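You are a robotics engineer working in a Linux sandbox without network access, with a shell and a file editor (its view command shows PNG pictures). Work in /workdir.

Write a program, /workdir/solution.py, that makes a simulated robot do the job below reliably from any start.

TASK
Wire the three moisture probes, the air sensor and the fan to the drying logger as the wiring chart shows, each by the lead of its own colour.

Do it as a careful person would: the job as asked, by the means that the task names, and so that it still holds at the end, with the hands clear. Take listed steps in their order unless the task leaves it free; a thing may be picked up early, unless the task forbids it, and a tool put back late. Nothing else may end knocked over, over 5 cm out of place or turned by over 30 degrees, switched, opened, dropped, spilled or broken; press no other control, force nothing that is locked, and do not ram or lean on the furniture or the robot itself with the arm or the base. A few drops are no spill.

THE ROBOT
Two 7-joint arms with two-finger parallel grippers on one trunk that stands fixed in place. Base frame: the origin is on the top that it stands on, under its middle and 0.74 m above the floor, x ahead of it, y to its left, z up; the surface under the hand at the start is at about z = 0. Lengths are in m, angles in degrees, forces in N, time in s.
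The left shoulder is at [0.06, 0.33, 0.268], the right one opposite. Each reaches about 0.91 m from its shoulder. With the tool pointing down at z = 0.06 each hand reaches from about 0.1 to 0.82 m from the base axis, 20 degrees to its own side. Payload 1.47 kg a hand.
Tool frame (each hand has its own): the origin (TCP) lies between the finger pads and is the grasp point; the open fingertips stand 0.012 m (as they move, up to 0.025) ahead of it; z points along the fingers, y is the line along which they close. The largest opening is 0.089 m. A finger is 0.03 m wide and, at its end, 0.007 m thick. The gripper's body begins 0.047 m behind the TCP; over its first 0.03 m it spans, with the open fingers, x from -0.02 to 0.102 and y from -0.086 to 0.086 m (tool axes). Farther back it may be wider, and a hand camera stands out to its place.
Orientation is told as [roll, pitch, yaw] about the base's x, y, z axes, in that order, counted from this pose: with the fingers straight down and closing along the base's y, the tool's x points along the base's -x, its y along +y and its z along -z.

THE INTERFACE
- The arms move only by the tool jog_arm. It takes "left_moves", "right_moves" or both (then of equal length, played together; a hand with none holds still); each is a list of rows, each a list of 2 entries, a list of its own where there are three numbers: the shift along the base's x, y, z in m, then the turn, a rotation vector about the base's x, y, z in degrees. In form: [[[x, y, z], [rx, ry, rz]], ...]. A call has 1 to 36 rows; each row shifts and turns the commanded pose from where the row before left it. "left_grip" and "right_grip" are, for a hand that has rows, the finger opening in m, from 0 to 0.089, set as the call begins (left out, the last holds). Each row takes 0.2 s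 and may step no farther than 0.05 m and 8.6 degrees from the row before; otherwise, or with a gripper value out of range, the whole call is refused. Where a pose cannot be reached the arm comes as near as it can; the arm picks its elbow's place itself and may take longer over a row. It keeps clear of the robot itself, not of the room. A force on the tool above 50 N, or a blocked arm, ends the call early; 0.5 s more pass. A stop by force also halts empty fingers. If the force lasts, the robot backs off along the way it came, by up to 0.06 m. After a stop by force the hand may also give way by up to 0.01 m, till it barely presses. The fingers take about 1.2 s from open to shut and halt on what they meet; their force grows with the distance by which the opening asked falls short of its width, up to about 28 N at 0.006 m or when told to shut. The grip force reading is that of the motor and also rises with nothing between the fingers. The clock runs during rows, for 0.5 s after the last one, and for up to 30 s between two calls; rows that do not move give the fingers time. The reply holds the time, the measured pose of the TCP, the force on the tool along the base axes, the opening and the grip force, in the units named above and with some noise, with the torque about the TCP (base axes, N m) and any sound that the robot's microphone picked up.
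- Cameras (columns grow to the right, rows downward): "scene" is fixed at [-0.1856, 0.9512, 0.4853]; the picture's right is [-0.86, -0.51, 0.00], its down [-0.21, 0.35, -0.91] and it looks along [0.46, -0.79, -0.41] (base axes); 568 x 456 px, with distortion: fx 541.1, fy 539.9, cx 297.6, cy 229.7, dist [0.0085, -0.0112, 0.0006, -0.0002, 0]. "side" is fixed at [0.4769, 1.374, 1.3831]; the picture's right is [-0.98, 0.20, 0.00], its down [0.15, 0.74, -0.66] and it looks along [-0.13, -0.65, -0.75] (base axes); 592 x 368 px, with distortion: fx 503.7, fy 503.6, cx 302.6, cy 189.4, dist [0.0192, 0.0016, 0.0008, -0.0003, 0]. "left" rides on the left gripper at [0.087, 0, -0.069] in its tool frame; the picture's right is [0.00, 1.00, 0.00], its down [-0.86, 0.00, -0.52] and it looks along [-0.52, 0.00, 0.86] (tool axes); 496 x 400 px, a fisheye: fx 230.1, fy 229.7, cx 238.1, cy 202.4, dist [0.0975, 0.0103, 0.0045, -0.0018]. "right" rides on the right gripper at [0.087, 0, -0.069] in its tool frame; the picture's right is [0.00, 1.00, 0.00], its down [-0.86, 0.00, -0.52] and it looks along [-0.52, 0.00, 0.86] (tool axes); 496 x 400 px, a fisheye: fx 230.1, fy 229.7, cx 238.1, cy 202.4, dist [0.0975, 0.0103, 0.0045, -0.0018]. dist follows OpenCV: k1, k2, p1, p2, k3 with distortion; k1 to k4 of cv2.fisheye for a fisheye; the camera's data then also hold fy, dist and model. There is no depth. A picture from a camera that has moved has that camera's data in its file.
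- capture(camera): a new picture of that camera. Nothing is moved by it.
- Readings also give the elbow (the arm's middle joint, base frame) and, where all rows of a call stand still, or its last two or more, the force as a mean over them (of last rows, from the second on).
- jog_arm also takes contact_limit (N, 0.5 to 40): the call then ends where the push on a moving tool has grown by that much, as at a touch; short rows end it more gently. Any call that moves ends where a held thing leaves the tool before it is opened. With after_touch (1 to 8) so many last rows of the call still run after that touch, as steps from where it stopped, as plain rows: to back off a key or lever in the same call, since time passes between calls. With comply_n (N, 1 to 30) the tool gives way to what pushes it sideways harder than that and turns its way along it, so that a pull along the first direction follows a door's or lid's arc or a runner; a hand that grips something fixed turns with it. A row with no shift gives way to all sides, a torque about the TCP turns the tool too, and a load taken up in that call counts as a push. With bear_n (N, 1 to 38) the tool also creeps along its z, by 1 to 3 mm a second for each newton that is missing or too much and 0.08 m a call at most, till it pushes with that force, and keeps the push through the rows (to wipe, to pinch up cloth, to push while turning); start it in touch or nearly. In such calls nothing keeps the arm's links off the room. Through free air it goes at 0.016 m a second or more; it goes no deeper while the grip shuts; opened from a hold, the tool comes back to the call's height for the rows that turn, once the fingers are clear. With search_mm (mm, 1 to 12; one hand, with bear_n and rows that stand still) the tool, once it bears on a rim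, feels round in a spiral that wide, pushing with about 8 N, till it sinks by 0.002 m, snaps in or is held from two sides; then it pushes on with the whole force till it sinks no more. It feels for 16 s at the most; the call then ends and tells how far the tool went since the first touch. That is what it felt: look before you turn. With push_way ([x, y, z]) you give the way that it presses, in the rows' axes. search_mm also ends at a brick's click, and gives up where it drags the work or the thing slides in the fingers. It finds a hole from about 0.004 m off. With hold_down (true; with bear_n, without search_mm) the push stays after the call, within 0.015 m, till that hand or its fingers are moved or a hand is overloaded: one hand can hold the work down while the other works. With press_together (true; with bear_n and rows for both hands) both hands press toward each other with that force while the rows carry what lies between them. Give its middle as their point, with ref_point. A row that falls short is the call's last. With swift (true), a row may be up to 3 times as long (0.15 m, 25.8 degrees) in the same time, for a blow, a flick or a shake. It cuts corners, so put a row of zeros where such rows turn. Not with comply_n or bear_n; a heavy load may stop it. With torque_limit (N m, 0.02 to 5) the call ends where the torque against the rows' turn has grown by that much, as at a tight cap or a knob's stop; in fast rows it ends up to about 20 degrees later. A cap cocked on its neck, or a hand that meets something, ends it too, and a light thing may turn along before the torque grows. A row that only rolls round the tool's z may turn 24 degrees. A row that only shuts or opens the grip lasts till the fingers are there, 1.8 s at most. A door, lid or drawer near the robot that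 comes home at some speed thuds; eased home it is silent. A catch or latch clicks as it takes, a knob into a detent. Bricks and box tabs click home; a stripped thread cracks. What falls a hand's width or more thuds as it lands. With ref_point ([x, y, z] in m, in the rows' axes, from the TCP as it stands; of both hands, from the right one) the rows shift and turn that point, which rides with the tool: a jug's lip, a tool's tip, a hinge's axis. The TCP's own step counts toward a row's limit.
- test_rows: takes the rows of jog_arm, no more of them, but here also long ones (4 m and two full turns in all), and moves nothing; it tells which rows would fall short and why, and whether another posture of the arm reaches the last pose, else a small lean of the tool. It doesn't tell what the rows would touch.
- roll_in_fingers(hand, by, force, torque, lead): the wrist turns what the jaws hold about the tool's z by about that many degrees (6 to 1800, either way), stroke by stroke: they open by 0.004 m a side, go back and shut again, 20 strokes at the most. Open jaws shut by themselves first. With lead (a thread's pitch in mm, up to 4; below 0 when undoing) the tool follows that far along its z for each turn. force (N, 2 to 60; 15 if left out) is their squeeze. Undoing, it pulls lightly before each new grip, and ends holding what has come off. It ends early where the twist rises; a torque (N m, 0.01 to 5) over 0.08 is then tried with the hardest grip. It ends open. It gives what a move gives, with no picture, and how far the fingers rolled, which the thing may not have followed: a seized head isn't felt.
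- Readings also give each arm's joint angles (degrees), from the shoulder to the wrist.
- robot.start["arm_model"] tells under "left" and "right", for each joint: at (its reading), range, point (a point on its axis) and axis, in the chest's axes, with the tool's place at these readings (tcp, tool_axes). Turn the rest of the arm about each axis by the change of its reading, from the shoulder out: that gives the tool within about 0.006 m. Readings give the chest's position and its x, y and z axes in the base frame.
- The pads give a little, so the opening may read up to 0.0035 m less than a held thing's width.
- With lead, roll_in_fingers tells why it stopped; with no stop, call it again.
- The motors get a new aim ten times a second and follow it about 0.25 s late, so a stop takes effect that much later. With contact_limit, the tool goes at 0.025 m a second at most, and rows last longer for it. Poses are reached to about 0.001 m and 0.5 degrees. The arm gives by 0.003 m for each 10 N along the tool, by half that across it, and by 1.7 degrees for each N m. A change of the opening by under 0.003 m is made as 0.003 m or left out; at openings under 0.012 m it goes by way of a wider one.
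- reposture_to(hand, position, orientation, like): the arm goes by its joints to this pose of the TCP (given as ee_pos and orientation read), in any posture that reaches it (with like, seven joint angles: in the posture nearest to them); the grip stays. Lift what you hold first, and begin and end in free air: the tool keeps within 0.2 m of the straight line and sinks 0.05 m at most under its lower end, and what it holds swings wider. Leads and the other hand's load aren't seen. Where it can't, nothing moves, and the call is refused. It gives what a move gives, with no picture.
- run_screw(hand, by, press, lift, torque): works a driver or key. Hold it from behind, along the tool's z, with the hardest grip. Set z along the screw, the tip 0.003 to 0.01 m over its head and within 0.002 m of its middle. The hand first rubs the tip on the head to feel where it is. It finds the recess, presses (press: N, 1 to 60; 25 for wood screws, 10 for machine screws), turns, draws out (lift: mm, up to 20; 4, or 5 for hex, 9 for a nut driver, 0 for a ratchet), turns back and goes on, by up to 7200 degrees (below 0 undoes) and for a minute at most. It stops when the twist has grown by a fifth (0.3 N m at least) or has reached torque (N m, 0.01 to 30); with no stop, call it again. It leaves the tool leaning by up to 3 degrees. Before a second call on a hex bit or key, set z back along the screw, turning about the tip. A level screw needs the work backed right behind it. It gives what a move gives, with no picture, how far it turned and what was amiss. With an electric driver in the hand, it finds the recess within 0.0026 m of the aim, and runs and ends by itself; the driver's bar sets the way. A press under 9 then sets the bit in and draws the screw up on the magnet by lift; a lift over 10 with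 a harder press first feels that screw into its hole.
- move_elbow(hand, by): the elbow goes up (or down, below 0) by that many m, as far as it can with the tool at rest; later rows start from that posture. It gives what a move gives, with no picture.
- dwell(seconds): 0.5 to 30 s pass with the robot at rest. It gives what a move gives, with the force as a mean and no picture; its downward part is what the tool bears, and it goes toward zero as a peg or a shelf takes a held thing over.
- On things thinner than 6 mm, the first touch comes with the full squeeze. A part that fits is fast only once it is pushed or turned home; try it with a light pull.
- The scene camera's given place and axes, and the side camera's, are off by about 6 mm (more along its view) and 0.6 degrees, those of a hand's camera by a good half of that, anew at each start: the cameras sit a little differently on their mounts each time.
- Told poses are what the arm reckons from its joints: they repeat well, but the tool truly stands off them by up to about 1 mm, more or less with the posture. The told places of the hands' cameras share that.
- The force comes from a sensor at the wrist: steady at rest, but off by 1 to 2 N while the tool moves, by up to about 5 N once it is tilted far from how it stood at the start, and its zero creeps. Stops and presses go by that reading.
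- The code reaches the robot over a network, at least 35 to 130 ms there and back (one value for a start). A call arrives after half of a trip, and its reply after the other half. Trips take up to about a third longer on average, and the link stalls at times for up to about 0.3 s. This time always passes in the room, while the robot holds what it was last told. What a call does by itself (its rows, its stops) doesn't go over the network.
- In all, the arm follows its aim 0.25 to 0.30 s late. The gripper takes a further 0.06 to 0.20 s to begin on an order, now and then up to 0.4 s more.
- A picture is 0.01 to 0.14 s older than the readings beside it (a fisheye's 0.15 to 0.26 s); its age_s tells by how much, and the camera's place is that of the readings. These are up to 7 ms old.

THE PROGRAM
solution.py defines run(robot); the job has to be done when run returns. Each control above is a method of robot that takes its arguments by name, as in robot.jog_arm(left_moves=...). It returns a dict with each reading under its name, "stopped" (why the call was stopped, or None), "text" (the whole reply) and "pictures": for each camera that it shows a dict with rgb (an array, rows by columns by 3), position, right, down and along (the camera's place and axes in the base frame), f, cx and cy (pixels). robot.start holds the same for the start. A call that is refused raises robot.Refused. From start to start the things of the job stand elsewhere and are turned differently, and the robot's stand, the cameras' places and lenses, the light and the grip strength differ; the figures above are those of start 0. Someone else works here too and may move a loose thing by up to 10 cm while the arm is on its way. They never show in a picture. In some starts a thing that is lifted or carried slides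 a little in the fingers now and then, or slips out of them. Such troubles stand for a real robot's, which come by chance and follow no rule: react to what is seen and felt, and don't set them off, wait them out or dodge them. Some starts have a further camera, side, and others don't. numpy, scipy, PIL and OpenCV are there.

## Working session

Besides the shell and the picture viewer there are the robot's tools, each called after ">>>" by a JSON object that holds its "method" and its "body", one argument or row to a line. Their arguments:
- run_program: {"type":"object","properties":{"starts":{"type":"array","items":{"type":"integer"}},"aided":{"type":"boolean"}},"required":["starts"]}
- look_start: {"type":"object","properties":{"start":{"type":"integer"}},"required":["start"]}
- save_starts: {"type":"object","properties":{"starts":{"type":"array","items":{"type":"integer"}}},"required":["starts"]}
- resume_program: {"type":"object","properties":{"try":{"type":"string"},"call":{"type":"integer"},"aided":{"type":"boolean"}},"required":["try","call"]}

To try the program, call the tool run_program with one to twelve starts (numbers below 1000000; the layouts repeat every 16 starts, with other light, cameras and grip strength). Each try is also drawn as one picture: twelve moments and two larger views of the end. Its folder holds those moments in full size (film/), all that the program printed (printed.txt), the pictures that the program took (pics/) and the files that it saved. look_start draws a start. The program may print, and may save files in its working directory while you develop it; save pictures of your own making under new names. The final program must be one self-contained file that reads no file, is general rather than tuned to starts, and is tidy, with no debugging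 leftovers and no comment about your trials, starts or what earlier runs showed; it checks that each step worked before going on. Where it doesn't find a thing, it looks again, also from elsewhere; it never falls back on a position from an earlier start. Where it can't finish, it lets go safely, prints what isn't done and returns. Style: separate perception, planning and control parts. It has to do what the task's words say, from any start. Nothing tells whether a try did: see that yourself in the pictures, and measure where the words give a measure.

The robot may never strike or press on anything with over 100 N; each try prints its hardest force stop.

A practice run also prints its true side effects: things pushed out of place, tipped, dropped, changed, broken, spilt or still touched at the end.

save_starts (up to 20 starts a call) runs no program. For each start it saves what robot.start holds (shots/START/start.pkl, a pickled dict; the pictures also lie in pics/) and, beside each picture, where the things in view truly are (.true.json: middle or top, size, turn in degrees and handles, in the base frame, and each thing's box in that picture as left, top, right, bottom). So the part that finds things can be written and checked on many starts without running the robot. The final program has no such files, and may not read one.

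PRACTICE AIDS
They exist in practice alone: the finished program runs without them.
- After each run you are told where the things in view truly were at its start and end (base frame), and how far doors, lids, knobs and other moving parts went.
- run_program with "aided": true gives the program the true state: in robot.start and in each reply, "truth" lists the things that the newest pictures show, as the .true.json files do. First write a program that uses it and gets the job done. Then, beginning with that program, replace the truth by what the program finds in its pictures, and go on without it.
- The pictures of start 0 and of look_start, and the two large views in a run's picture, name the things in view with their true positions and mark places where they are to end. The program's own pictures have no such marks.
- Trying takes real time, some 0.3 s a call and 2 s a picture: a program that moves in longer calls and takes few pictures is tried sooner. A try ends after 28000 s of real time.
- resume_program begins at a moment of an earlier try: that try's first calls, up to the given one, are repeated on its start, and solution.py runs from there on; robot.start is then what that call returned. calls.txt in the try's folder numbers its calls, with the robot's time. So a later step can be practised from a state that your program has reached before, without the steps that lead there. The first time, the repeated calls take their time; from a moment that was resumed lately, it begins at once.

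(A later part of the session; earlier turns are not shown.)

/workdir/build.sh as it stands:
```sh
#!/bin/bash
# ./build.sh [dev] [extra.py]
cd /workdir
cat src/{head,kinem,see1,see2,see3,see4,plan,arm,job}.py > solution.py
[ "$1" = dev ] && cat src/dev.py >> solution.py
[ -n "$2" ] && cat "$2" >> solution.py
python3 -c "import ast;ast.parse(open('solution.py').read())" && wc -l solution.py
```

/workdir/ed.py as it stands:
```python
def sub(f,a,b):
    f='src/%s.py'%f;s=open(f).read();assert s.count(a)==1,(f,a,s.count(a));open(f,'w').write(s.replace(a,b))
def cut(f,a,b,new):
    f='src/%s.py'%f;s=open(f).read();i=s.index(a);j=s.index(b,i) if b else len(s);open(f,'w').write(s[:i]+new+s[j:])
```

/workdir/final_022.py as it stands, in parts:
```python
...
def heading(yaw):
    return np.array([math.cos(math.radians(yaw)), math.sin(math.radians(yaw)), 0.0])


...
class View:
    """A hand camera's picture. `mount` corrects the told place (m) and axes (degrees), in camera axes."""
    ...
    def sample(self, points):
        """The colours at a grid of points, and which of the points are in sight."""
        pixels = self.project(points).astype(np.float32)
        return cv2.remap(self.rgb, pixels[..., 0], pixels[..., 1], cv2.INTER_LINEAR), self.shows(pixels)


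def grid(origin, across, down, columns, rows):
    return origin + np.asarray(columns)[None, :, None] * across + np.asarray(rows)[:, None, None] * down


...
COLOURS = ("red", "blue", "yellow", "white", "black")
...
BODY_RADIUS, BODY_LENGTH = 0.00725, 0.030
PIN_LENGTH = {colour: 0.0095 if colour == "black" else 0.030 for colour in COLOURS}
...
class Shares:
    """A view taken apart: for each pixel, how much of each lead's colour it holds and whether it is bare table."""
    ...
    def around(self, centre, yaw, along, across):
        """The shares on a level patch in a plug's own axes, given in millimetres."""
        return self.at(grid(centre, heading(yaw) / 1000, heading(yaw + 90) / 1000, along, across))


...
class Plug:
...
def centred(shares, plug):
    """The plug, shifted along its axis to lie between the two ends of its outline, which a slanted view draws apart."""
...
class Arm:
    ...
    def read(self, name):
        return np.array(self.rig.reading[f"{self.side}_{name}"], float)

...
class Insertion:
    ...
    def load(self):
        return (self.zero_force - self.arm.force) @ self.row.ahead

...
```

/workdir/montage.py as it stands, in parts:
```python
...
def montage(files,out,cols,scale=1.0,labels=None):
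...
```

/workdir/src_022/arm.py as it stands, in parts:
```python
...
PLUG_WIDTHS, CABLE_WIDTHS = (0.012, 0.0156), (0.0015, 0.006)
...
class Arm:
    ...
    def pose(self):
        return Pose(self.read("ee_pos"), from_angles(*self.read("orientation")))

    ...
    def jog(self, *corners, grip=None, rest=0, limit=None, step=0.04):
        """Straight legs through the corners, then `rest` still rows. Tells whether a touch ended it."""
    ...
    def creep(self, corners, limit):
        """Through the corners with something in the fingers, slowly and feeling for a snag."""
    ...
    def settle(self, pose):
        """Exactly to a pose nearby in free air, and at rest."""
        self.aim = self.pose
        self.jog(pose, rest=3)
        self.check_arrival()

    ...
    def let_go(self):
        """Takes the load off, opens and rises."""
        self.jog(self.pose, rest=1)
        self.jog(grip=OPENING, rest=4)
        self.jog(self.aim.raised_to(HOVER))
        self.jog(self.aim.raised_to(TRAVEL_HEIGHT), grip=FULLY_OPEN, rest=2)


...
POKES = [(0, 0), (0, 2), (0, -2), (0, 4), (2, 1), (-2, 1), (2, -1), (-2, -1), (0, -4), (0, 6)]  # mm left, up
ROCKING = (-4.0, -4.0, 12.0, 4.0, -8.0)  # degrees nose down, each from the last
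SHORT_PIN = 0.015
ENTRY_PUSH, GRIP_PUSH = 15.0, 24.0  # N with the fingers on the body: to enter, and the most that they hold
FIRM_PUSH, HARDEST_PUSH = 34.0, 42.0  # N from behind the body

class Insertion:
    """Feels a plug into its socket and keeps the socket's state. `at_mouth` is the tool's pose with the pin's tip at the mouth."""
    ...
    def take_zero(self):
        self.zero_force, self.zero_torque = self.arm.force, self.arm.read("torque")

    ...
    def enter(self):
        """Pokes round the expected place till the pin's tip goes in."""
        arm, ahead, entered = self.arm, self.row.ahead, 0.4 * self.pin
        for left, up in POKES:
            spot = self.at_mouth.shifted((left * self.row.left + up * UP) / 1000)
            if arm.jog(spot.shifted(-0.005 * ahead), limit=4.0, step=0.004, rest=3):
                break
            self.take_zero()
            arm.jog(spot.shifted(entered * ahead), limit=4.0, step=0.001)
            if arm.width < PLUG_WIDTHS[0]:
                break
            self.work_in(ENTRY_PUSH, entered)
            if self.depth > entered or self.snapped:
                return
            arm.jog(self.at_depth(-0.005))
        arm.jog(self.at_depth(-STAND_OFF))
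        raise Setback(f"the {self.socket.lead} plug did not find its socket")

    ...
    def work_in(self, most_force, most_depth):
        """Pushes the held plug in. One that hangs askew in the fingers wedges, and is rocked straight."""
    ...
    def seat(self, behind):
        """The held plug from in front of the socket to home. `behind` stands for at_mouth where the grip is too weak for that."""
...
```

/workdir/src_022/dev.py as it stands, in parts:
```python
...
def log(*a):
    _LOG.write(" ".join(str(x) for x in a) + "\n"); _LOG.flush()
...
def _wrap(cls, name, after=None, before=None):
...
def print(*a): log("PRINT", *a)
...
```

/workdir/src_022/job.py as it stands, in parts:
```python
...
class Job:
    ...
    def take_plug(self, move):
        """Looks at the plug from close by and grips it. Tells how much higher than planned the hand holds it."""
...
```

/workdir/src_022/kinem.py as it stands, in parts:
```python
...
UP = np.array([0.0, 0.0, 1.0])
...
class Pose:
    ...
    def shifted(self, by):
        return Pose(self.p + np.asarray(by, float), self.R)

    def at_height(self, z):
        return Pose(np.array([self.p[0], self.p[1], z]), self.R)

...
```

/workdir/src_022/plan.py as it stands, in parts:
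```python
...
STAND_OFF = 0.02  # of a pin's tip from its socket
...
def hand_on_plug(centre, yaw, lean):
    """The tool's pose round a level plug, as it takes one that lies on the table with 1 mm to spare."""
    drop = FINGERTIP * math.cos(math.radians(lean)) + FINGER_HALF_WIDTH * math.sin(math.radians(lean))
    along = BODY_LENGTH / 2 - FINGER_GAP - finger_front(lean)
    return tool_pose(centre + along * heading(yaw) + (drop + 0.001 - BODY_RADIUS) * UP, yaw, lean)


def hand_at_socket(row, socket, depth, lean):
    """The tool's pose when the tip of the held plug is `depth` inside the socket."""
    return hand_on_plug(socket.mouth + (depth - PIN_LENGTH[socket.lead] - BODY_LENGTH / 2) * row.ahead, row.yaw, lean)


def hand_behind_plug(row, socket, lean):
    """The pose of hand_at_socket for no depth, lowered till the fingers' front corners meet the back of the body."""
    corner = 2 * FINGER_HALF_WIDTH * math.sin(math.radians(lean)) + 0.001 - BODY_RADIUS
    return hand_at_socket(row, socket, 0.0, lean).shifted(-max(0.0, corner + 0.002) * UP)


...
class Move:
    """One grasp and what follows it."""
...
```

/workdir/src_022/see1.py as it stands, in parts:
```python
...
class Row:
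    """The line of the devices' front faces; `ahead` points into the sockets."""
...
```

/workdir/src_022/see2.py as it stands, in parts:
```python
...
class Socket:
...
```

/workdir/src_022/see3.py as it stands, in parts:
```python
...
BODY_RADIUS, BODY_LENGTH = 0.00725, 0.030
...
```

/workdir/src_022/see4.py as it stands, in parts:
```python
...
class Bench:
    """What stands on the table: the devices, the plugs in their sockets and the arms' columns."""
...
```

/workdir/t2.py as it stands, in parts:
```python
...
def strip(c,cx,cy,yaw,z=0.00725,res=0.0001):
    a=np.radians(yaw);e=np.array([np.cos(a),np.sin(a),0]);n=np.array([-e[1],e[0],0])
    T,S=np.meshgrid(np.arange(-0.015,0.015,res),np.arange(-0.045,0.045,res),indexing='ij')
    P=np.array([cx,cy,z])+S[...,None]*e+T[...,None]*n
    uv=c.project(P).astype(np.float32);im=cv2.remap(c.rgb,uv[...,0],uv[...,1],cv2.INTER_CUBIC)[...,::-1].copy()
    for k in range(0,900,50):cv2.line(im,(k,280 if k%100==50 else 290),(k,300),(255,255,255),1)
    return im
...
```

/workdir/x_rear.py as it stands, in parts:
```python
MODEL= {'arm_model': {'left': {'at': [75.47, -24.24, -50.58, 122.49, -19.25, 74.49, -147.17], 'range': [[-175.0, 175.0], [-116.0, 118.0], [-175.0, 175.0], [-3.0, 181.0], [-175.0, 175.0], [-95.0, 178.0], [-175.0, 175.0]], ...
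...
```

```bash
cd /workdir && cat t35.py | head -50; ls runs/040_start1030/pics | head -5; ls runs/040_start1030/pics | wc -l; for t in 2020.0 2173.5 2961.3; do awk -v t="MOVE $t" 'index($0,t)==1{on=1} on&&/^LOOK|^CLOSE|^TAKEN/{print} on&&/^TAKEN/{print prev; exit} /^AIM/{prev=substr($0,1,100)}' runs/040_start1030/log.txt; done; sed -n 60,104p src/see3.py
```

```text
import pickle
exec(open('final_021.py').read())
from montage import montage
def centred(shares, plug):
    sight = plug.centre - shares.view.place
    across, along, shifts = np.array([-5.5, -4.5, 4.5, 5.5]), np.arange(-40, 40.1, 0.5), np.arange(-10, 10.1, 0.5)
    ends = 1000 * BODY_LENGTH / 2 + abs(sight @ heading(plug.yaw) / sight[2]) * np.sqrt((1000 * BODY_RADIUS) ** 2 - across ** 2)
    own = shares.around(plug.centre, plug.yaw, along, across)[..., COLOURS.index(plug.colour)]
    steps = ndimage.gaussian_filter1d(own, 2.0, axis=1, order=1)
    fits = sum(np.interp(shifts - end, along, step) - np.interp(shifts + end, along, step) for end, step in zip(ends, steps))
    return shifts[fits.argmax()], fits.max(), ends
D=pickle.load(open('tmp/close.pkl','rb')); R=[]; ims=[]; lab=[]
for d in D:
    sh=Shares(View(d['pic'],d['side'],0.026,d['mount'])); p=Plug(d['colour'],d['centre'],d['yaw'],d['score'])
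    s,q,ends=centred(sh,p); R.append((d['colour'],d['lean'],s,q,d['snap']))
    if d['colour']=='black' and d['lean']>0:
        g=grid(p.centre,heading(p.yaw+90)/1000,heading(p.yaw)/1000,np.arange(-18,18,.25),np.arange(-40,40,.25)); im=np.clip(sh.view.sample(g)[0]*1.8,0,255).astype(np.uint8)[...,::-1].copy()
        for e in(-1,1):
            y=int((s+e*ends.mean()+40)*4); cv2.line(im,(20,y),(50,y),(0,0,255),1); cv2.line(im,(94,y),(124,y),(0,0,255),1)
            y=int((e*ends.mean()+40)*4); cv2.line(im,(0,y),(20,y),(255,0,0),1)
        ims.append(im); lab.append('%s %.1f %s'%(d['run'][-4:].strip('rt'),s,'%.1f'%d['snap'][1] if d['snap'] else ''))
montage(ims,'tmp/m.png',11,1.0,lab)
for c in COLOURS:
    for lean in (0,14,22):
        r=[x for x in R if x[0]==c and x[1]==lean]
        if len(r)<3: continue
        s=np.array([x[2] for x in r]); k=np.array([(x[2],x[4][1]) for x in r if x[4] and x[4][0]])
        print(c,lean,len(r),'shift %.1f±%.1f [%.1f %.1f]'%(s.mean(),s.std(),s.min(),s.max()),'q %.2f'%min(x[3] for x in r), 'snapdepth %.1f±%.1f -> %.1f±%.1f'%(k[:,1].mean(),k[:,1].std(),k.sum(1).mean(),k.sum(1).std()) if len(k) else '')
000_left.json
000_left.png
000_right.json
000_right.png
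000_scene.json
504
LOOK 84 right 2040.0 [ 0.2714 -0.2183  0.1198]
CLOSE black [ 0.2916 -0.2139  0.0073] 12.0 0.84 0
TAKEN 0.0 0.014
AIM [ 276.1 -217.3   29.8] [ -0.  -22.   11.9] POSE [ 276.3 -217.3   29.7] [ -0.  -22.   11.9] F [-0
LOOK 90 right 2192.9 [ 0.3619 -0.3217  0.1203]
CLOSE black [ 0.3684 -0.3221  0.0073] -6.0 0.72 0
TAKEN 0.1 0.0145
AIM [ 364.2 -322.2   29.7] [  0.  -21.9  -6.1] POSE [ 364.3 -322.    29.8] [  0.  -21.9  -6. ] F [-0
LOOK 119 right 2980.5 [ 0.2826 -0.2614  0.12  ]
CLOSE black [ 0.3035 -0.2624  0.0073] 0.0 0.84 0
TAKEN -0.1 0.0145
AIM [ 288.2 -262.    30. ] [  0. -22.   0.] POSE [ 288.4 -262.4   29.6] [  0. -22.   0.] F [-0.8 -1.

def plug_template(colour):
    """Weighted marks (along, across, layer, weight) that add up to about 1 on a plug."""
    own, black = COLOURS.index(colour), COLOURS.index("black")
    parts = [(range(-13, 16, 2), (-5, -2, 2, 5), own, 0.75),
             (range(-13, 16, 4), (-12, -10, 10, 12), own, -0.45),
             ((-20, -18, 19, 21), (-6, 6), own, -0.25),
             ((-20, -18), (-1, 1), black, 0.15),
             ((-30, -34, -38), (0,), own, 0.15),
             ((28, 32, 36), (0,), own, -0.15)]
    return np.array([(a, n, layer, weight / len(along) / len(across))
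                     for along, across, layer, weight in parts for a in along for n in across])


def fit_plug(shares, colour, centre, reach, yaws):
    """The plug that fits best within `reach` millimetres of a point."""
    marks, half = plug_template(colour), reach + 45
    span = np.arange(-half, half + 1)
    patch = shares.around(centre, 0.0, span, span)
    layers = marks[:, 2].astype(int)
    best, yaws = np.zeros(2), np.asarray(yaws, float)
    for shifts, turns in ((np.arange(-reach, reach + 1, 2.0), None), (np.arange(-2, 2.1, 0.5), np.arange(-8, 8.1, 2.0))):
        yaws = yaws if turns is None else yaw + turns
        places = (best[0] + shifts + 1j * (best[1] + shifts[:, None])).ravel()
        spots = places[:, None, None] + np.exp(1j * np.radians(yaws))[:, None] * (marks[:, 0] + 1j * marks[:, 1])
        scores = np.zeros(spots.shape[:2])
        for layer in set(layers):
            some = spots[..., layers == layer]
            scores += ndimage.map_coordinates(patch[..., layer], [some.imag + half, some.real + half], order=1) @ marks[layers == layer, 3]
        place, turn = np.unravel_index(scores.argmax(), scores.shape)
        best, yaw = np.array([places[place].real, places[place].imag]), yaws[turn]
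    return Plug(colour, centre + np.append(best, 0.0) / 1000, wrap(yaw), scores.max())


def centred(shares, plug):
    """The plug, shifted along its axis to lie between the two ends of its outline, which a slanted view draws apart."""
    across, along, shifts = np.array([-5.5, -4.5, 4.5, 5.5]), np.arange(-40, 40.1, 0.5), np.arange(-10, 10.1, 0.5)
    sight = plug.centre - shares.view.place
    ends = 500 * BODY_LENGTH + abs(sight @ heading(plug.yaw) / sight[2]) * np.sqrt((1000 * BODY_RADIUS) ** 2 - across ** 2)
    own = shares.around(plug.centre, plug.yaw, along, across)[..., COLOURS.index(plug.colour)]
    edges = ndimage.gaussian_filter1d(own, 2.0, axis=1, order=1)
    fits = sum(np.interp(shifts - end, along, edge) - np.interp(shifts + end, along, edge) for end, edge in zip(ends, edges))
    return replace(plug, centre=plug.centre + shifts[fits.argmax()] / 1000 * heading(plug.yaw))
```

```bash
cd /workdir && cat t34.py | head -30; cat montage.py | head -14
```

```text
import numpy as np, glob, pickle, os, json, re, sys
exec(open('final_021.py').read())
def dataset():
    D=[]
    for run in sorted(glob.glob('runs/01[69]_*')+glob.glob('runs/029_*')+glob.glob('runs/03[4-9]_*')):
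        if not os.path.exists(run+'/bench.pkl'): continue
        mounts=pickle.load(open(run+'/bench.pkl','rb'))['mounts']
        F=[f for f in sorted(glob.glob(run+'/pics/*.png'),key=lambda f:int(os.path.basename(f).split('_')[0])) if not os.path.basename(f).startswith('000')]
        for mv in open(run+'/log.txt').read().split('\nMOVE ')[1:]:
            m=re.search(r'LOOK (\d+) (\w+).*\nCLOSE (\w+) \[([^]]*)\] (\S+) (\S+)',mv)
            if not m: continue
            f=F[int(m.group(1))-1]; j=json.load(open(f[:-4]+'.json')); j['rgb']=cv2.imread(f)[...,::-1]
            head=mv.split('\n')[0]; lean=float(re.search(r'lean (\S+)',head).group(1))
            # depth at snap
            sn=None; a=re.search(r'PUSHED \w+ (\w+) \(24[^)]*\) (\S+)',mv)
            if a: sn=(a.group(1)=='True',float(a.group(2))-1000*PIN_LENGTH[m.group(3)])
            D.append(dict(run=run,f=f,pic=j,side=m.group(2),mount=mounts[m.group(2)],colour=m.group(3),centre=np.array(m.group(4).split(),float),yaw=float(m.group(5)),score=float(m.group(6)),lean=lean,snap=sn,t=head.split()[0]))
    return D
if __name__=='__main__':
    D=dataset(); pickle.dump(D,open('tmp/close.pkl','wb')); print(len(D))
import sys,cv2,numpy as np
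def montage(files,out,cols,scale=1.0,labels=None):
    ims=[cv2.imread(f) if isinstance(f,str) else f for f in files]
    ims=[cv2.resize(i,None,fx=scale,fy=scale,interpolation=cv2.INTER_CUBIC if scale>1 else cv2.INTER_AREA) for i in ims]
    H=max(i.shape[0] for i in ims);W=max(i.shape[1] for i in ims)
    rows=(len(ims)+cols-1)//cols
    M=np.zeros((rows*H,cols*W,3),np.uint8)
    for k,i in enumerate(ims):
        r,c=divmod(k,cols);M[r*H:r*H+i.shape[0],c*W:c*W+i.shape[1]]=i
        t=labels[k] if labels else (files[k][-30:] if isinstance(files[k],str) else str(k))
        cv2.putText(M,t,(c*W+4,r*H+14),0,0.45,(0,255,255),1)
    cv2.imwrite(out,M)
if __name__=='__main__':
    montage(sys.argv[4:],sys.argv[1],int(sys.argv[2]),float(sys.argv[3]))
```

```bash
cd /workdir && cat > t38.py <<'EOF'
import numpy as np, glob, pickle, os, json, re, sys
exec(open('final_022.py').read())
from montage import montage
def dataset(pattern):
    D=[]
    for run in sorted(glob.glob(pattern)):
        mounts=pickle.load(open(run+'/bench.pkl','rb'))['mounts']
        F=[f for f in sorted(glob.glob(run+'/pics/*.png'),key=lambda f:int(os.path.basename(f).split('_')[0])) if not os.path.basename(f).startswith('000')]
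        for mv in open(run+'/log.txt').read().split('\nMOVE ')[1:]:
            m=re.search(r'LOOK (\d+) (\w+).*\nCLOSE (\w+) \[([^]]*)\] (\S+) (\S+)',mv)
            if not m: continue
            f=F[int(m.group(1))-1]; j=json.load(open(f[:-4]+'.json')); j['rgb']=cv2.imread(f)[...,::-1]
            head=mv.split('\n')[0]; lean=float(re.search(r'lean (\S+)',head).group(1))
            sn=None; a=re.search(r'PUSHED \w+ (\w+) \(24[^)]*\) (\S+)',mv)
            if a: sn=(a.group(1)=='True',float(a.group(2))-1000*PIN_LENGTH[m.group(3)])
            D.append(dict(run=run,f=f,pic=j,side=m.group(2),mount=mounts[m.group(2)],colour=m.group(3),centre=np.array(m.group(4).split(),float),yaw=float(m.group(5)),score=float(m.group(6)),lean=lean,snap=sn,t=head.split()[0],kind=head.split()[1]))
    return D
if __name__=='__main__':
    D=dataset('runs/040_*'); pickle.dump(D,open('tmp/close40.pkl','wb'))
    ims=[];lab=[]
    for d in D:
        if d['colour']!='black' or d['lean']==0 or d['kind']!='plug': continue
        sh=Shares(View(d['pic'],d['side'],0.026,d['mount'])); p=Plug(d['colour'],d['centre'],d['yaw'],d['score'])
        q=centred(sh,p); s=(q.centre-p.centre)@heading(p.yaw)*1000
        g=grid(q.centre,heading(p.yaw+90)/1000,heading(p.yaw)/1000,np.arange(-17,17,.25),np.arange(-40,40,.25)); im=np.clip(sh.view.sample(g)[0]*1.8,0,255).astype(np.uint8)[...,::-1].copy()
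        for e in(-1,1):
            y=int((e*15+40)*4); cv2.line(im,(0,y),(24,y),(0,0,255),1); cv2.line(im,(112,y),(136,y),(0,0,255),1)
        ims.append(im); lab.append('%s %.1f %s'%(d['run'][-4:].strip('rt'),s,'%.1f%s'%(d['snap'][1],'' if d['snap'][0] else '!') if d['snap'] else ''))
    montage(ims,'tmp/m.png',11,1.0,lab); print(len(ims))
EOF
python3 t38.py
```

```text
23
```

View /workdir/tmp/m.png

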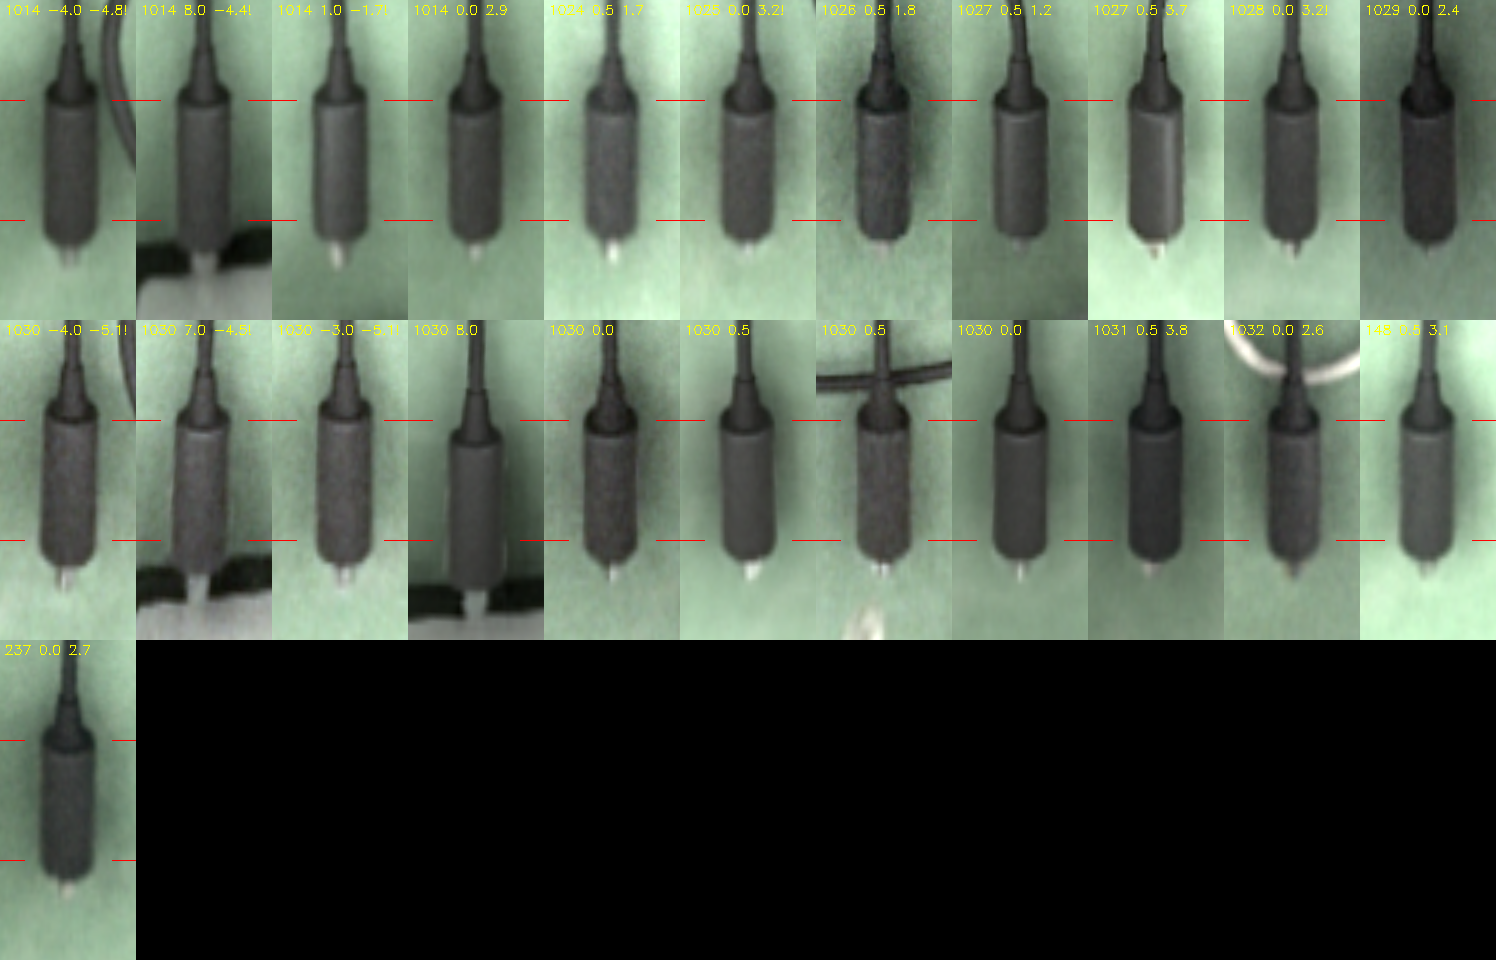

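```bash
cd /workdir && cut -c1-220 x_black.py | tail -n +2 | head -40; grep -n " 20[34][0-9]\.[0-9]" runs/040_start1030/calls.txt | cut -c1-120 | head -14; grep -n "^class Move" -A12 src/plan.py; grep -n "^class Bench" -A14 src/*.py | cut -c1-170
```

```text
_jog = Arm.jog
def _j(self, *a, **k):
    out = _jog(self, *a, **k); log("AIM", (self.aim.p * 1000).round(1), to_angles(self.aim.R).round(1), "POSE", (self.pose.p * 1000).round(1), to_angles(self.pose.R).round(1), "F", self.force.round(1), "T", self.read("to
Arm.jog = _j
def run(robot):
    class R:
        Refused = robot.Refused
        start = {**robot.start, **MODEL}
        def __getattr__(s, k): return getattr(robot, k)
    rig = Rig(R()); arm = Arm(rig, "right")
    mouth, higher = ([0.40007, -0.12039, 0.04478], 0.0002) if arm.pose.p[1] > -0.2 else ([0.39883, -0.31996, 0.04523], 0.0)
    row = Row(np.array([mouth[0], 0.0, 0.0]), 0.0); socket = Socket(np.array(mouth), "black", None, "black")
    at_mouth = hand_at_socket(row, socket, 0.0, 22.0).shifted(higher * UP)
    try:
        arm.settle(at_mouth.shifted(-STAND_OFF * row.ahead))
        Insertion(arm, row, socket, at_mouth).seat(hand_behind_plug(row, socket, 22.0))
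    except Exception: log(traceback.format_exc())
    log("STATE", socket.state)
    arm.let_go()
974:974 2031.1 s jog_arm
975:975 2032.4 s jog_arm
976:976 2037.1 s reposture_to
977:977 2038.3 s reposture_to
978:978 2040.0 s jog_arm
979:979 2040.1 s capture
980:980 2041.6 s jog_arm
981:981 2045.5 s jog_arm
982:982 2047.5 s jog_arm
983:983 2048.6 s jog_arm
98:class Move:
99-    """One grasp and what follows it."""
100-    kind: str  # "plug in", "press" (home), "unplug", "shift" (a plug), "stow" (a whole lead) or "tow" (by the cable)
101-    colour: str
102-    grasp: Pose
103-    lean: float
104-    path: list  # corners from above the grasp to where the hand's work begins
105-    cost: float
106-    plug: Plug = None
107-    socket: Socket = None
108-    arm: object = None
109-
110-
src/see4.py:32:class Bench:
src/see4.py-33-    """What stands on the table: the devices, the plugs in their sockets and the arms' columns."""
src/see4.py-34-
src/see4.py-35-    def __init__(self, row, sockets, columns):
src/see4.py-36-        self.row, self.sockets, self.columns = row, sockets, columns
src/see4.py-37-        self.logger = [socket for socket in sockets if socket.device == "logger"]
src/see4.py-38-        self.middle = np.mean([self.left_of(socket.mouth) for socket in self.logger])
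src/see4.py-39-
src/see4.py-40-    def left_of(self, point):
src/see4.py-41-        return self.row.local(point)[1]
src/see4.py-42-
src/see4.py-43-    def ends(self, colour):
src/see4.py-44-        return [socket for socket in self.sockets if socket.lead == colour]
src/see4.py-45-
src/see4.py-46-    def open_leads(self):
```

```bash
cd /workdir && cp runs/040_start1030/bench.pkl tmp/b1030.pkl && python3 - <<'EOF'
import pickle,numpy as np
b=pickle.load(open('tmp/b1030.pkl','rb'))
model=open('x_rear.py').readline()
pre=model+"MOUNT=%r\n"%b['mounts']['right'].tolist()+"ROW=(%r,%r)\n"%(b['row'][0].tolist(),float(b['row'][1]))+"SOCK=%r\n"%[(s['mouth'].tolist(),s['device'],s['lead']) for s in b['sockets']]+open('x_aim.py').read()+'''
def setup(robot):
    class R:
        Refused = robot.Refused
        start = {**robot.start, **MODEL}
        def __getattr__(s, k): return getattr(robot, k)
    job = Job(R()); arm = job.arms[1]; arm.mount = np.array(MOUNT); job.at_work = [arm]
    row = Row(np.array(ROW[0]), ROW[1]); sockets = [Socket(np.array(m), d, None, l) for m, d, l in SOCK]
    for s in sockets: s.state = "home"
    sockets[-1].state = "empty"
    job.bench = Bench(row, sockets, [a.chain.shoulder for a in job.arms])
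    def truth(tag=""):
        t = robot.capture(camera="right").get("truth", [])
        log("PRINT truth", tag, [(x["centre"], x["yaw"], x["tilt"], x["foot_top_z"]) for x in t if x["name"] == "black plug" and x["centre"][1] < -0.1])
    return job, arm, row, sockets[-1], truth
'''
open('x_pre.py','w').write(pre)
open('x_p1.py','w').write(pre+'''
def run(robot):
    job, arm, row, socket, truth = setup(robot)
    try:
        truth("lying")
        robot.capture(camera="scene")
        plug = Plug("black", np.array([0.287, -0.215, BODY_RADIUS]), 12.0, 0.9)
        move = Move("plug in", "black", hand_on_plug(plug.centre, 12.0, 22.0), 22.0, [], 0.0, plug, socket, arm)
        higher = job.take_plug(move)
        truth("gripped"); log("PRINT hand", arm.pose.p)
        arm.creep([arm.aim.at_height(0.08)], 5.0)
        at_mouth = hand_at_socket(row, socket, 0.0, 22.0).shifted(higher * UP)
        arm.creep([at_mouth.shifted(-0.04 * row.ahead)], 5.0)
        arm.settle(at_mouth.shifted(-STAND_OFF * row.ahead))
        truth("in front"); log("PRINT hand", arm.pose.p)
    except Exception: log(traceback.format_exc())
''')
EOF
./build.sh dev x_p1.py
```

```text
1734 solution.py
```

>>> {"method": "resume_program", "body": {
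  "try": "runs/040_start1030",
  "call": 978,
  "aided": true
}}

```text
start 1030: the program ran to its end; ended at 2061 s after 13 calls; force stops 0; side effects: dt black lead a is still touched; picture: runs/041_start1030/film.png
truly, at the start (base frame, m): blue lead middle [0.231, 0.387, 0.003]; blue plug middle [0.336, 0.442, 0.007], turned -94.0 degrees; blue plug middle [0.326, 0.316, 0.007], turned -94.0 degrees; white lead middle [0.231, 0.152, 0.003]; white plug middle [0.307, 0.241, 0.007], turned -72.0 degrees; white plug middle [0.345, 0.121, 0.007], turned -72.0 degrees; red lead middle [0.202, 0.012, 0.003]; red plug middle [0.304, 0.074, 0.007], turned -87.0 degrees; red plug middle [0.3, -0.052, 0.007], turned -93.0 degrees; black lead middle [0.274, -0.104, 0.003]; black plug middle [0.337, -0.013, 0.007], turned -70.0 degrees; black plug middle [0.381, -0.131, 0.007], turned -69.0 degrees; yellow lead middle [0.283, -0.288, 0.003]; yellow plug middle [0.397, -0.255, 0.007], turned -106.0 degrees; yellow plug middle [0.361, -0.376, 0.007], turned -106.0 degrees; wiring chart middle [0.655, -0.139, 0.169], turned -93.0 degrees
truly, at the end (base frame, m): blue lead middle [0.304, 0.15, 0.031]; blue plug middle [0.395, 0.285, 0.045], turned -90.0 degrees; blue plug middle [0.395, 0.088, 0.045], turned 90.0 degrees; white lead middle [0.293, -0.102, 0.024]; white plug middle [0.395, -0.2, 0.045], turned -90.0 degrees; white plug middle [0.395, -0.044, 0.045], turned -90.0 degrees; red lead middle [0.294, 0.222, 0.019]; red plug middle [0.395, 0.044, 0.045], turned -90.0 degrees; red plug middle [0.395, 0.38, 0.045], turned 90.0 degrees; black lead middle [0.273, -0.199, 0.028]; black plug middle [0.35, -0.321, 0.046], turned 90.0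 degrees; black plug middle [0.385, -0.088, 0.045], turned 90.0 degrees; yellow lead middle [0.298, 0.123, 0.028]; yellow plug middle [0.395, 0.19, 0.045], turned 90.0 degrees; yellow plug middle [0.395, 0.0, 0.045], turned -90.0 degrees; wiring chart middle [0.655, -0.139, 0.169], turned -93.0 degrees
```

```bash
cd /workdir && grep "^PRINT\|^CLOSE\|^TAKEN\|Traceback\|Error\|Setback" runs/041_start1030/log.txt | cut -c1-200; ls runs/041_start1030/pics | tail -12
```

```text
PRINT truth lying [([0.284, -0.215, 0.009], 101.0, 99, [-0.002, 0.02])]
CLOSE black [ 0.2915 -0.213   0.0073] 10.0 0.84 1
TAKEN -0.1 0.0145
PRINT truth gripped [([0.284, -0.215, 0.009], 101.0, 98, [-0.002, 0.02])]
PRINT hand [ 0.2768 -0.2159  0.0297]
PRINT truth in front [([0.35, -0.321, 0.046], 90.0, 98, [0.035, 0.057])]
PRINT hand [ 0.3429 -0.3203  0.0671]
1048_right.json
1048_right.png
1049_scene.json
1049_scene.png
1050_right.json
1050_right.png
1056_right.json
1056_right.png
1060_right.json
1060_right.png
```

```bash
cd /workdir && cat > t39.py <<'EOF'
import pickle
exec(open('final_022.py').read())
def ends_of(shares, plug):
    across, along, shifts = np.array([-5.5, -4.5, 4.5, 5.5]), np.arange(-40, 40.1, 0.5), np.arange(-10, 10.1, 0.25)
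    sight = plug.centre - shares.view.place
    ends = 500 * BODY_LENGTH + abs(sight @ heading(plug.yaw) / sight[2]) * np.sqrt((1000 * BODY_RADIUS) ** 2 - across ** 2)
    own = shares.around(plug.centre, plug.yaw, along, across)[..., COLOURS.index(plug.colour)]
    edges = ndimage.gaussian_filter1d(own, 2.0, axis=1, order=1)
    r = sum(np.interp(shifts - end, along, edge) for end, edge in zip(ends, edges))
    f = sum(-np.interp(shifts + end, along, edge) for end, edge in zip(ends, edges))
    return shifts[r.argmax()], shifts[f.argmax()], r.max(), f.max(), shifts[(r+f).argmax()], abs(sight @ heading(plug.yaw) / sight[2])
R=[]
for name in ('close','close40'):
    for d in pickle.load(open('tmp/%s.pkl'%name,'rb')):
        if d['colour']!='black': continue
        sh=Shares(View(d['pic'],d['side'],0.026,d['mount'])); p=Plug(d['colour'],d['centre'],d['yaw'],d['score'])
        r,f,qr,qf,c,sl=ends_of(sh,p); used=c if name=='close40' else 0
        R.append((d['lean'],r,f,qr,qf,used,d['snap'],d['run'][5:],sl))
for lean in (0,14,22):
    S=[x for x in R if x[0]==lean]
    if not S: continue
    e=np.array([x[2]-x[1] for x in S]); print('lean',lean,len(S),'slope %.2f'%np.mean([x[8] for x in S]),'front-rear',np.percentile(e,[0,5,25,50,75,95,100]).round(1))
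    G=[x for x in S if x[6] and x[6][0]]
    if G:
        for nm,est in (('rear',lambda x:x[1]),('front',lambda x:x[2]),('min',lambda x:min(x[1:3]))):
            k=np.array([x[6][1]-x[5]+est(x) for x in G]); print('   snap depth by',nm,'%.1f±%.1f [%.1f %.1f]'%(k.mean(),k.std(),k.min(),k.max()))
    for x in S:
        if abs(x[2]-x[1]-np.median(e))>1.3 or abs(x[1])>2.5: print('   ',x[7],'rear %.1f front %.1f q %.2f %.2f'%x[1:5],x[6])
EOF
python3 t39.py
python3 - <<'EOF'
import glob,re,numpy as np
good=[];bad=[]
for f in sorted(glob.glob('/workdir/runs/0[234]*_start*/log.txt')):
    run=int(f.split('runs/')[1][:3])
    if run<24 or run in (35,36,37,38,39,41): continue
    for mv in open(f).read().split('\nMOVE ')[1:]:
        head=mv.split('\n')[0]
        if 'plug in black' not in head or 'ENTERED' not in mv: continue
        L=mv.split('PUSHED')[0].split('\n'); k=max(i for i,l in enumerate(L) if l.startswith('    jog') and 'contact_limit' in l)
        S=[]
        for l in L[k:]:
            if l.startswith('    jog'):
                v=re.findall(r'-?\d+\.\d+',l); S.append((float(v[1])*1000,-float(v[7]),'snap' in l))
        a=next((s for s in S if s[1]>2.5 or s[2]),None); b=next((s for s in S if s[1]>15 or s[2]),S[-1])
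        if a and not a[2] and not b[2]: (good if 'snap' in mv else bad).append(round(b[0]-a[0],1))
print('growth 2.5->15 N, snapped later:',sorted(good)); print('never snapped:',sorted(bad))
EOF
```

```text
growth 2.5->15 N, snapped later: [2.7, 3.0, 3.0, 3.0, 3.0, 3.1, 3.1, 3.1, 3.1, 3.2, 3.2, 3.2, 3.2, 3.3, 3.4, 3.4, 3.5, 3.5, 3.5, 3.5, 3.6, 3.7, 3.8, 3.8, 3.8, 3.9, 3.9, 3.9, 4.0, 4.0, 4.1, 4.2, 4.2, 4.2, 4.3, 4.3, 4.5, 4.7, 4.8]
never snapped: [-0.1, -0.1, 0.1, 0.1, 0.1, 0.3, 3.3, 4.0]Traceback (most recent call last):
  File "/workdir/t39.py", line 14, in <module>
    for d in pickle.load(open('tmp/%s.pkl'%name,'rb')):
                         ~~~~^^^^^^^^^^^^^^^^^^^^^^^^
FileNotFoundError: [Errno 2] No such file or directory: 'tmp/close.pkl'
```

```bash
cd /workdir && sed -i "s/for name in ('close','close40')/for name in ('close40',)/" t39.py && python3 t39.py
```

```text
lean 0 28 slope 0.51 front-rear [-1.5 -1.3 -1.  -0.8 -0.5  0.   3. ]
   snap depth by rear 2.2±0.9 [-0.1 3.3]
   snap depth by front 1.5±0.9 [-0.6 2.6]
   snap depth by min 1.5±0.9 [-0.6 2.6]
    040_start1030 rear -0.2 front 2.8 q 0.55 0.30 None
lean 14 2 slope 0.73 front-rear [-1.  -0.9 -0.7 -0.4 -0.1  0.2  0.2]
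   snap depth by rear 1.4±0.0 [1.4 1.4]
   snap depth by front 0.4±0.0 [0.4 0.4]
   snap depth by min 0.4±0.0 [0.4 0.4]
lean 22 21 slope 0.83 front-rear [-14.   -6.8  -1.2  -1.   -0.5   1.5   7.5]
   snap depth by rear 3.2±0.7 [2.2 4.1]
   snap depth by front 2.1±0.8 [0.7 3.3]
   snap depth by min 2.1±0.8 [0.7 3.3]
    040_start1014 rear -4.2 front -3.8 q 0.32 0.48 (False, -4.8)
    040_start1014 rear 8.2 front 1.5 q 0.47 0.06 (False, -4.4)
    040_start1030 rear -4.8 front -3.2 q 0.27 0.53 (False, -5.1)
    040_start1030 rear 7.8 front -6.2 q 0.39 0.09 (False, -4.5)
    040_start1030 rear -3.2 front -2.8 q 0.23 0.44 (False, -5.1)
    040_start1030 rear 8.0 front 4.0 q 0.05 0.05 None
    040_start1030 rear -8.0 front -0.5 q 0.36 0.49 None
```

```bash
cd /workdir && python3 - <<'EOF'
from ed import *
sub('arm','''        arm, ahead, entered = self.arm, self.row.ahead, 0.4 * self.pin
        for left, up in POKES:
            spot = self.at_mouth.shifted((left * self.row.left + up * UP) / 1000)
            if arm.jog(spot.shifted(-0.005 * ahead), limit=4.0, step=0.004, rest=3):
                break
            self.take_zero()
            arm.jog(spot.shifted(entered * ahead), limit=4.0, step=0.001)
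            if arm.width < PLUG_WIDTHS[0]:
                break
            self.work_in(ENTRY_PUSH, entered)
''','''        arm, ahead, short = self.arm, self.row.ahead, self.pin < SHORT_PIN
        for left, up in POKES:  # a long pin tends to sag in the fingers, a short one to point up
            spot = self.at_mouth.shifted((left * self.row.left + (-up if short else up) * UP) / 1000)
            if arm.jog(spot.shifted(-0.005 * ahead), limit=4.0, step=0.004, rest=3):
                break
            self.take_zero()
            arm.jog(spot.shifted(min(self.pin, FREE_DEPTH) * ahead), limit=4.0, step=0.001)
            if arm.width < PLUG_WIDTHS[0]:
                break
            # A short pin meets the socket's spring at once. That gives way, which the device's face does not.
            entered = max(0.4 * self.pin, self.depth + 0.0015) if short else FREE_DEPTH
            self.work_in(ENTRY_PUSH, entered)
''')
sub('arm','''SHORT_PIN = 0.015
''','''SHORT_PIN = 0.015
FREE_DEPTH = 0.012  # a long pin gets this far in before it meets the socket's spring
''')
EOF
cp x_pre.py x_p2.py && cat >> x_p2.py <<'EOF'
def run(robot):
    job, arm, row, socket, truth = setup(robot)
    try:
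        log("MOVE x")
        plug = Plug("black", np.array([0.287, -0.215, BODY_RADIUS]), 12.0, 0.9)
        move = Move("plug in", "black", hand_on_plug(plug.centre, 12.0, 22.0), 22.0, [], 0.0, plug, socket, arm)
        higher = job.take_plug(move)
        arm.creep([arm.aim.at_height(0.08)], 5.0)
        at_mouth = hand_at_socket(row, socket, 0.0, 22.0).shifted(higher * UP)
        arm.creep([at_mouth.shifted(-0.04 * row.ahead)], 5.0)
        arm.settle(at_mouth.shifted(-STAND_OFF * row.ahead))
        truth("in front")
        _wrap(Insertion, "push", lambda out, i, *a: truth("pushed"))
        Insertion(arm, row, socket, at_mouth).seat(hand_behind_plug(row, socket, 22.0))
    except Exception: log(traceback.format_exc())
    arm.let_go(); truth("end " + socket.state)
EOF
./build.sh dev x_p2.py
```

```text
1737 solution.py
```

>>> {"method": "resume_program", "body": {
  "try": "runs/040_start1030",
  "call": 978,
  "aided": true
}}

```text
start 1030: the program ran to its end; ended at 2252 s after 143 calls; force stops 0; side effects: none; picture: runs/042_start1030/film.png
truly, at the start (base frame, m): blue lead middle [0.231, 0.387, 0.003]; blue plug middle [0.336, 0.442, 0.007], turned -94.0 degrees; blue plug middle [0.326, 0.316, 0.007], turned -94.0 degrees; white lead middle [0.231, 0.152, 0.003]; white plug middle [0.307, 0.241, 0.007], turned -72.0 degrees; white plug middle [0.345, 0.121, 0.007], turned -72.0 degrees; red lead middle [0.202, 0.012, 0.003]; red plug middle [0.304, 0.074, 0.007], turned -87.0 degrees; red plug middle [0.3, -0.052, 0.007], turned -93.0 degrees; black lead middle [0.274, -0.104, 0.003]; black plug middle [0.337, -0.013, 0.007], turned -70.0 degrees; black plug middle [0.381, -0.131, 0.007], turned -69.0 degrees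; yellow lead middle [0.283, -0.288, 0.003]; yellow plug middle [0.397, -0.255, 0.007], turned -106.0 degrees; yellow plug middle [0.361, -0.376, 0.007], turned -106.0 degrees; wiring chart middle [0.655, -0.139, 0.169], turned -93.0 degrees
truly, at the end (base frame, m): blue lead middle [0.304, 0.15, 0.031]; blue plug middle [0.395, 0.285, 0.045], turned -90.0 degrees; blue plug middle [0.395, 0.088, 0.045], turned 90.0 degrees; white lead middle [0.293, -0.102, 0.025]; white plug middle [0.395, -0.2, 0.045], turned -90.0 degrees; white plug middle [0.395, -0.044, 0.045], turned -90.0 degrees; red lead middle [0.294, 0.222, 0.019]; red plug middle [0.395, 0.044, 0.045], turned -90.0 degrees; red plug middle [0.395, 0.38, 0.045], turned 90.0 degrees; black lead middle [0.288, -0.202, 0.032]; black plug middle [0.385, -0.32, 0.045], turned 90.0 degrees; black plug middle [0.385, -0.088, 0.045], turned 90.0 degrees; yellow lead middle [0.298, 0.123, 0.028]; yellow plug middle [0.395, 0.19, 0.045], turned 90.0 degrees; yellow plug middle [0.395, 0.0, 0.045], turned -90.0 degrees; wiring chart middle [0.655, -0.139, 0.169], turned -93.0 degrees
```

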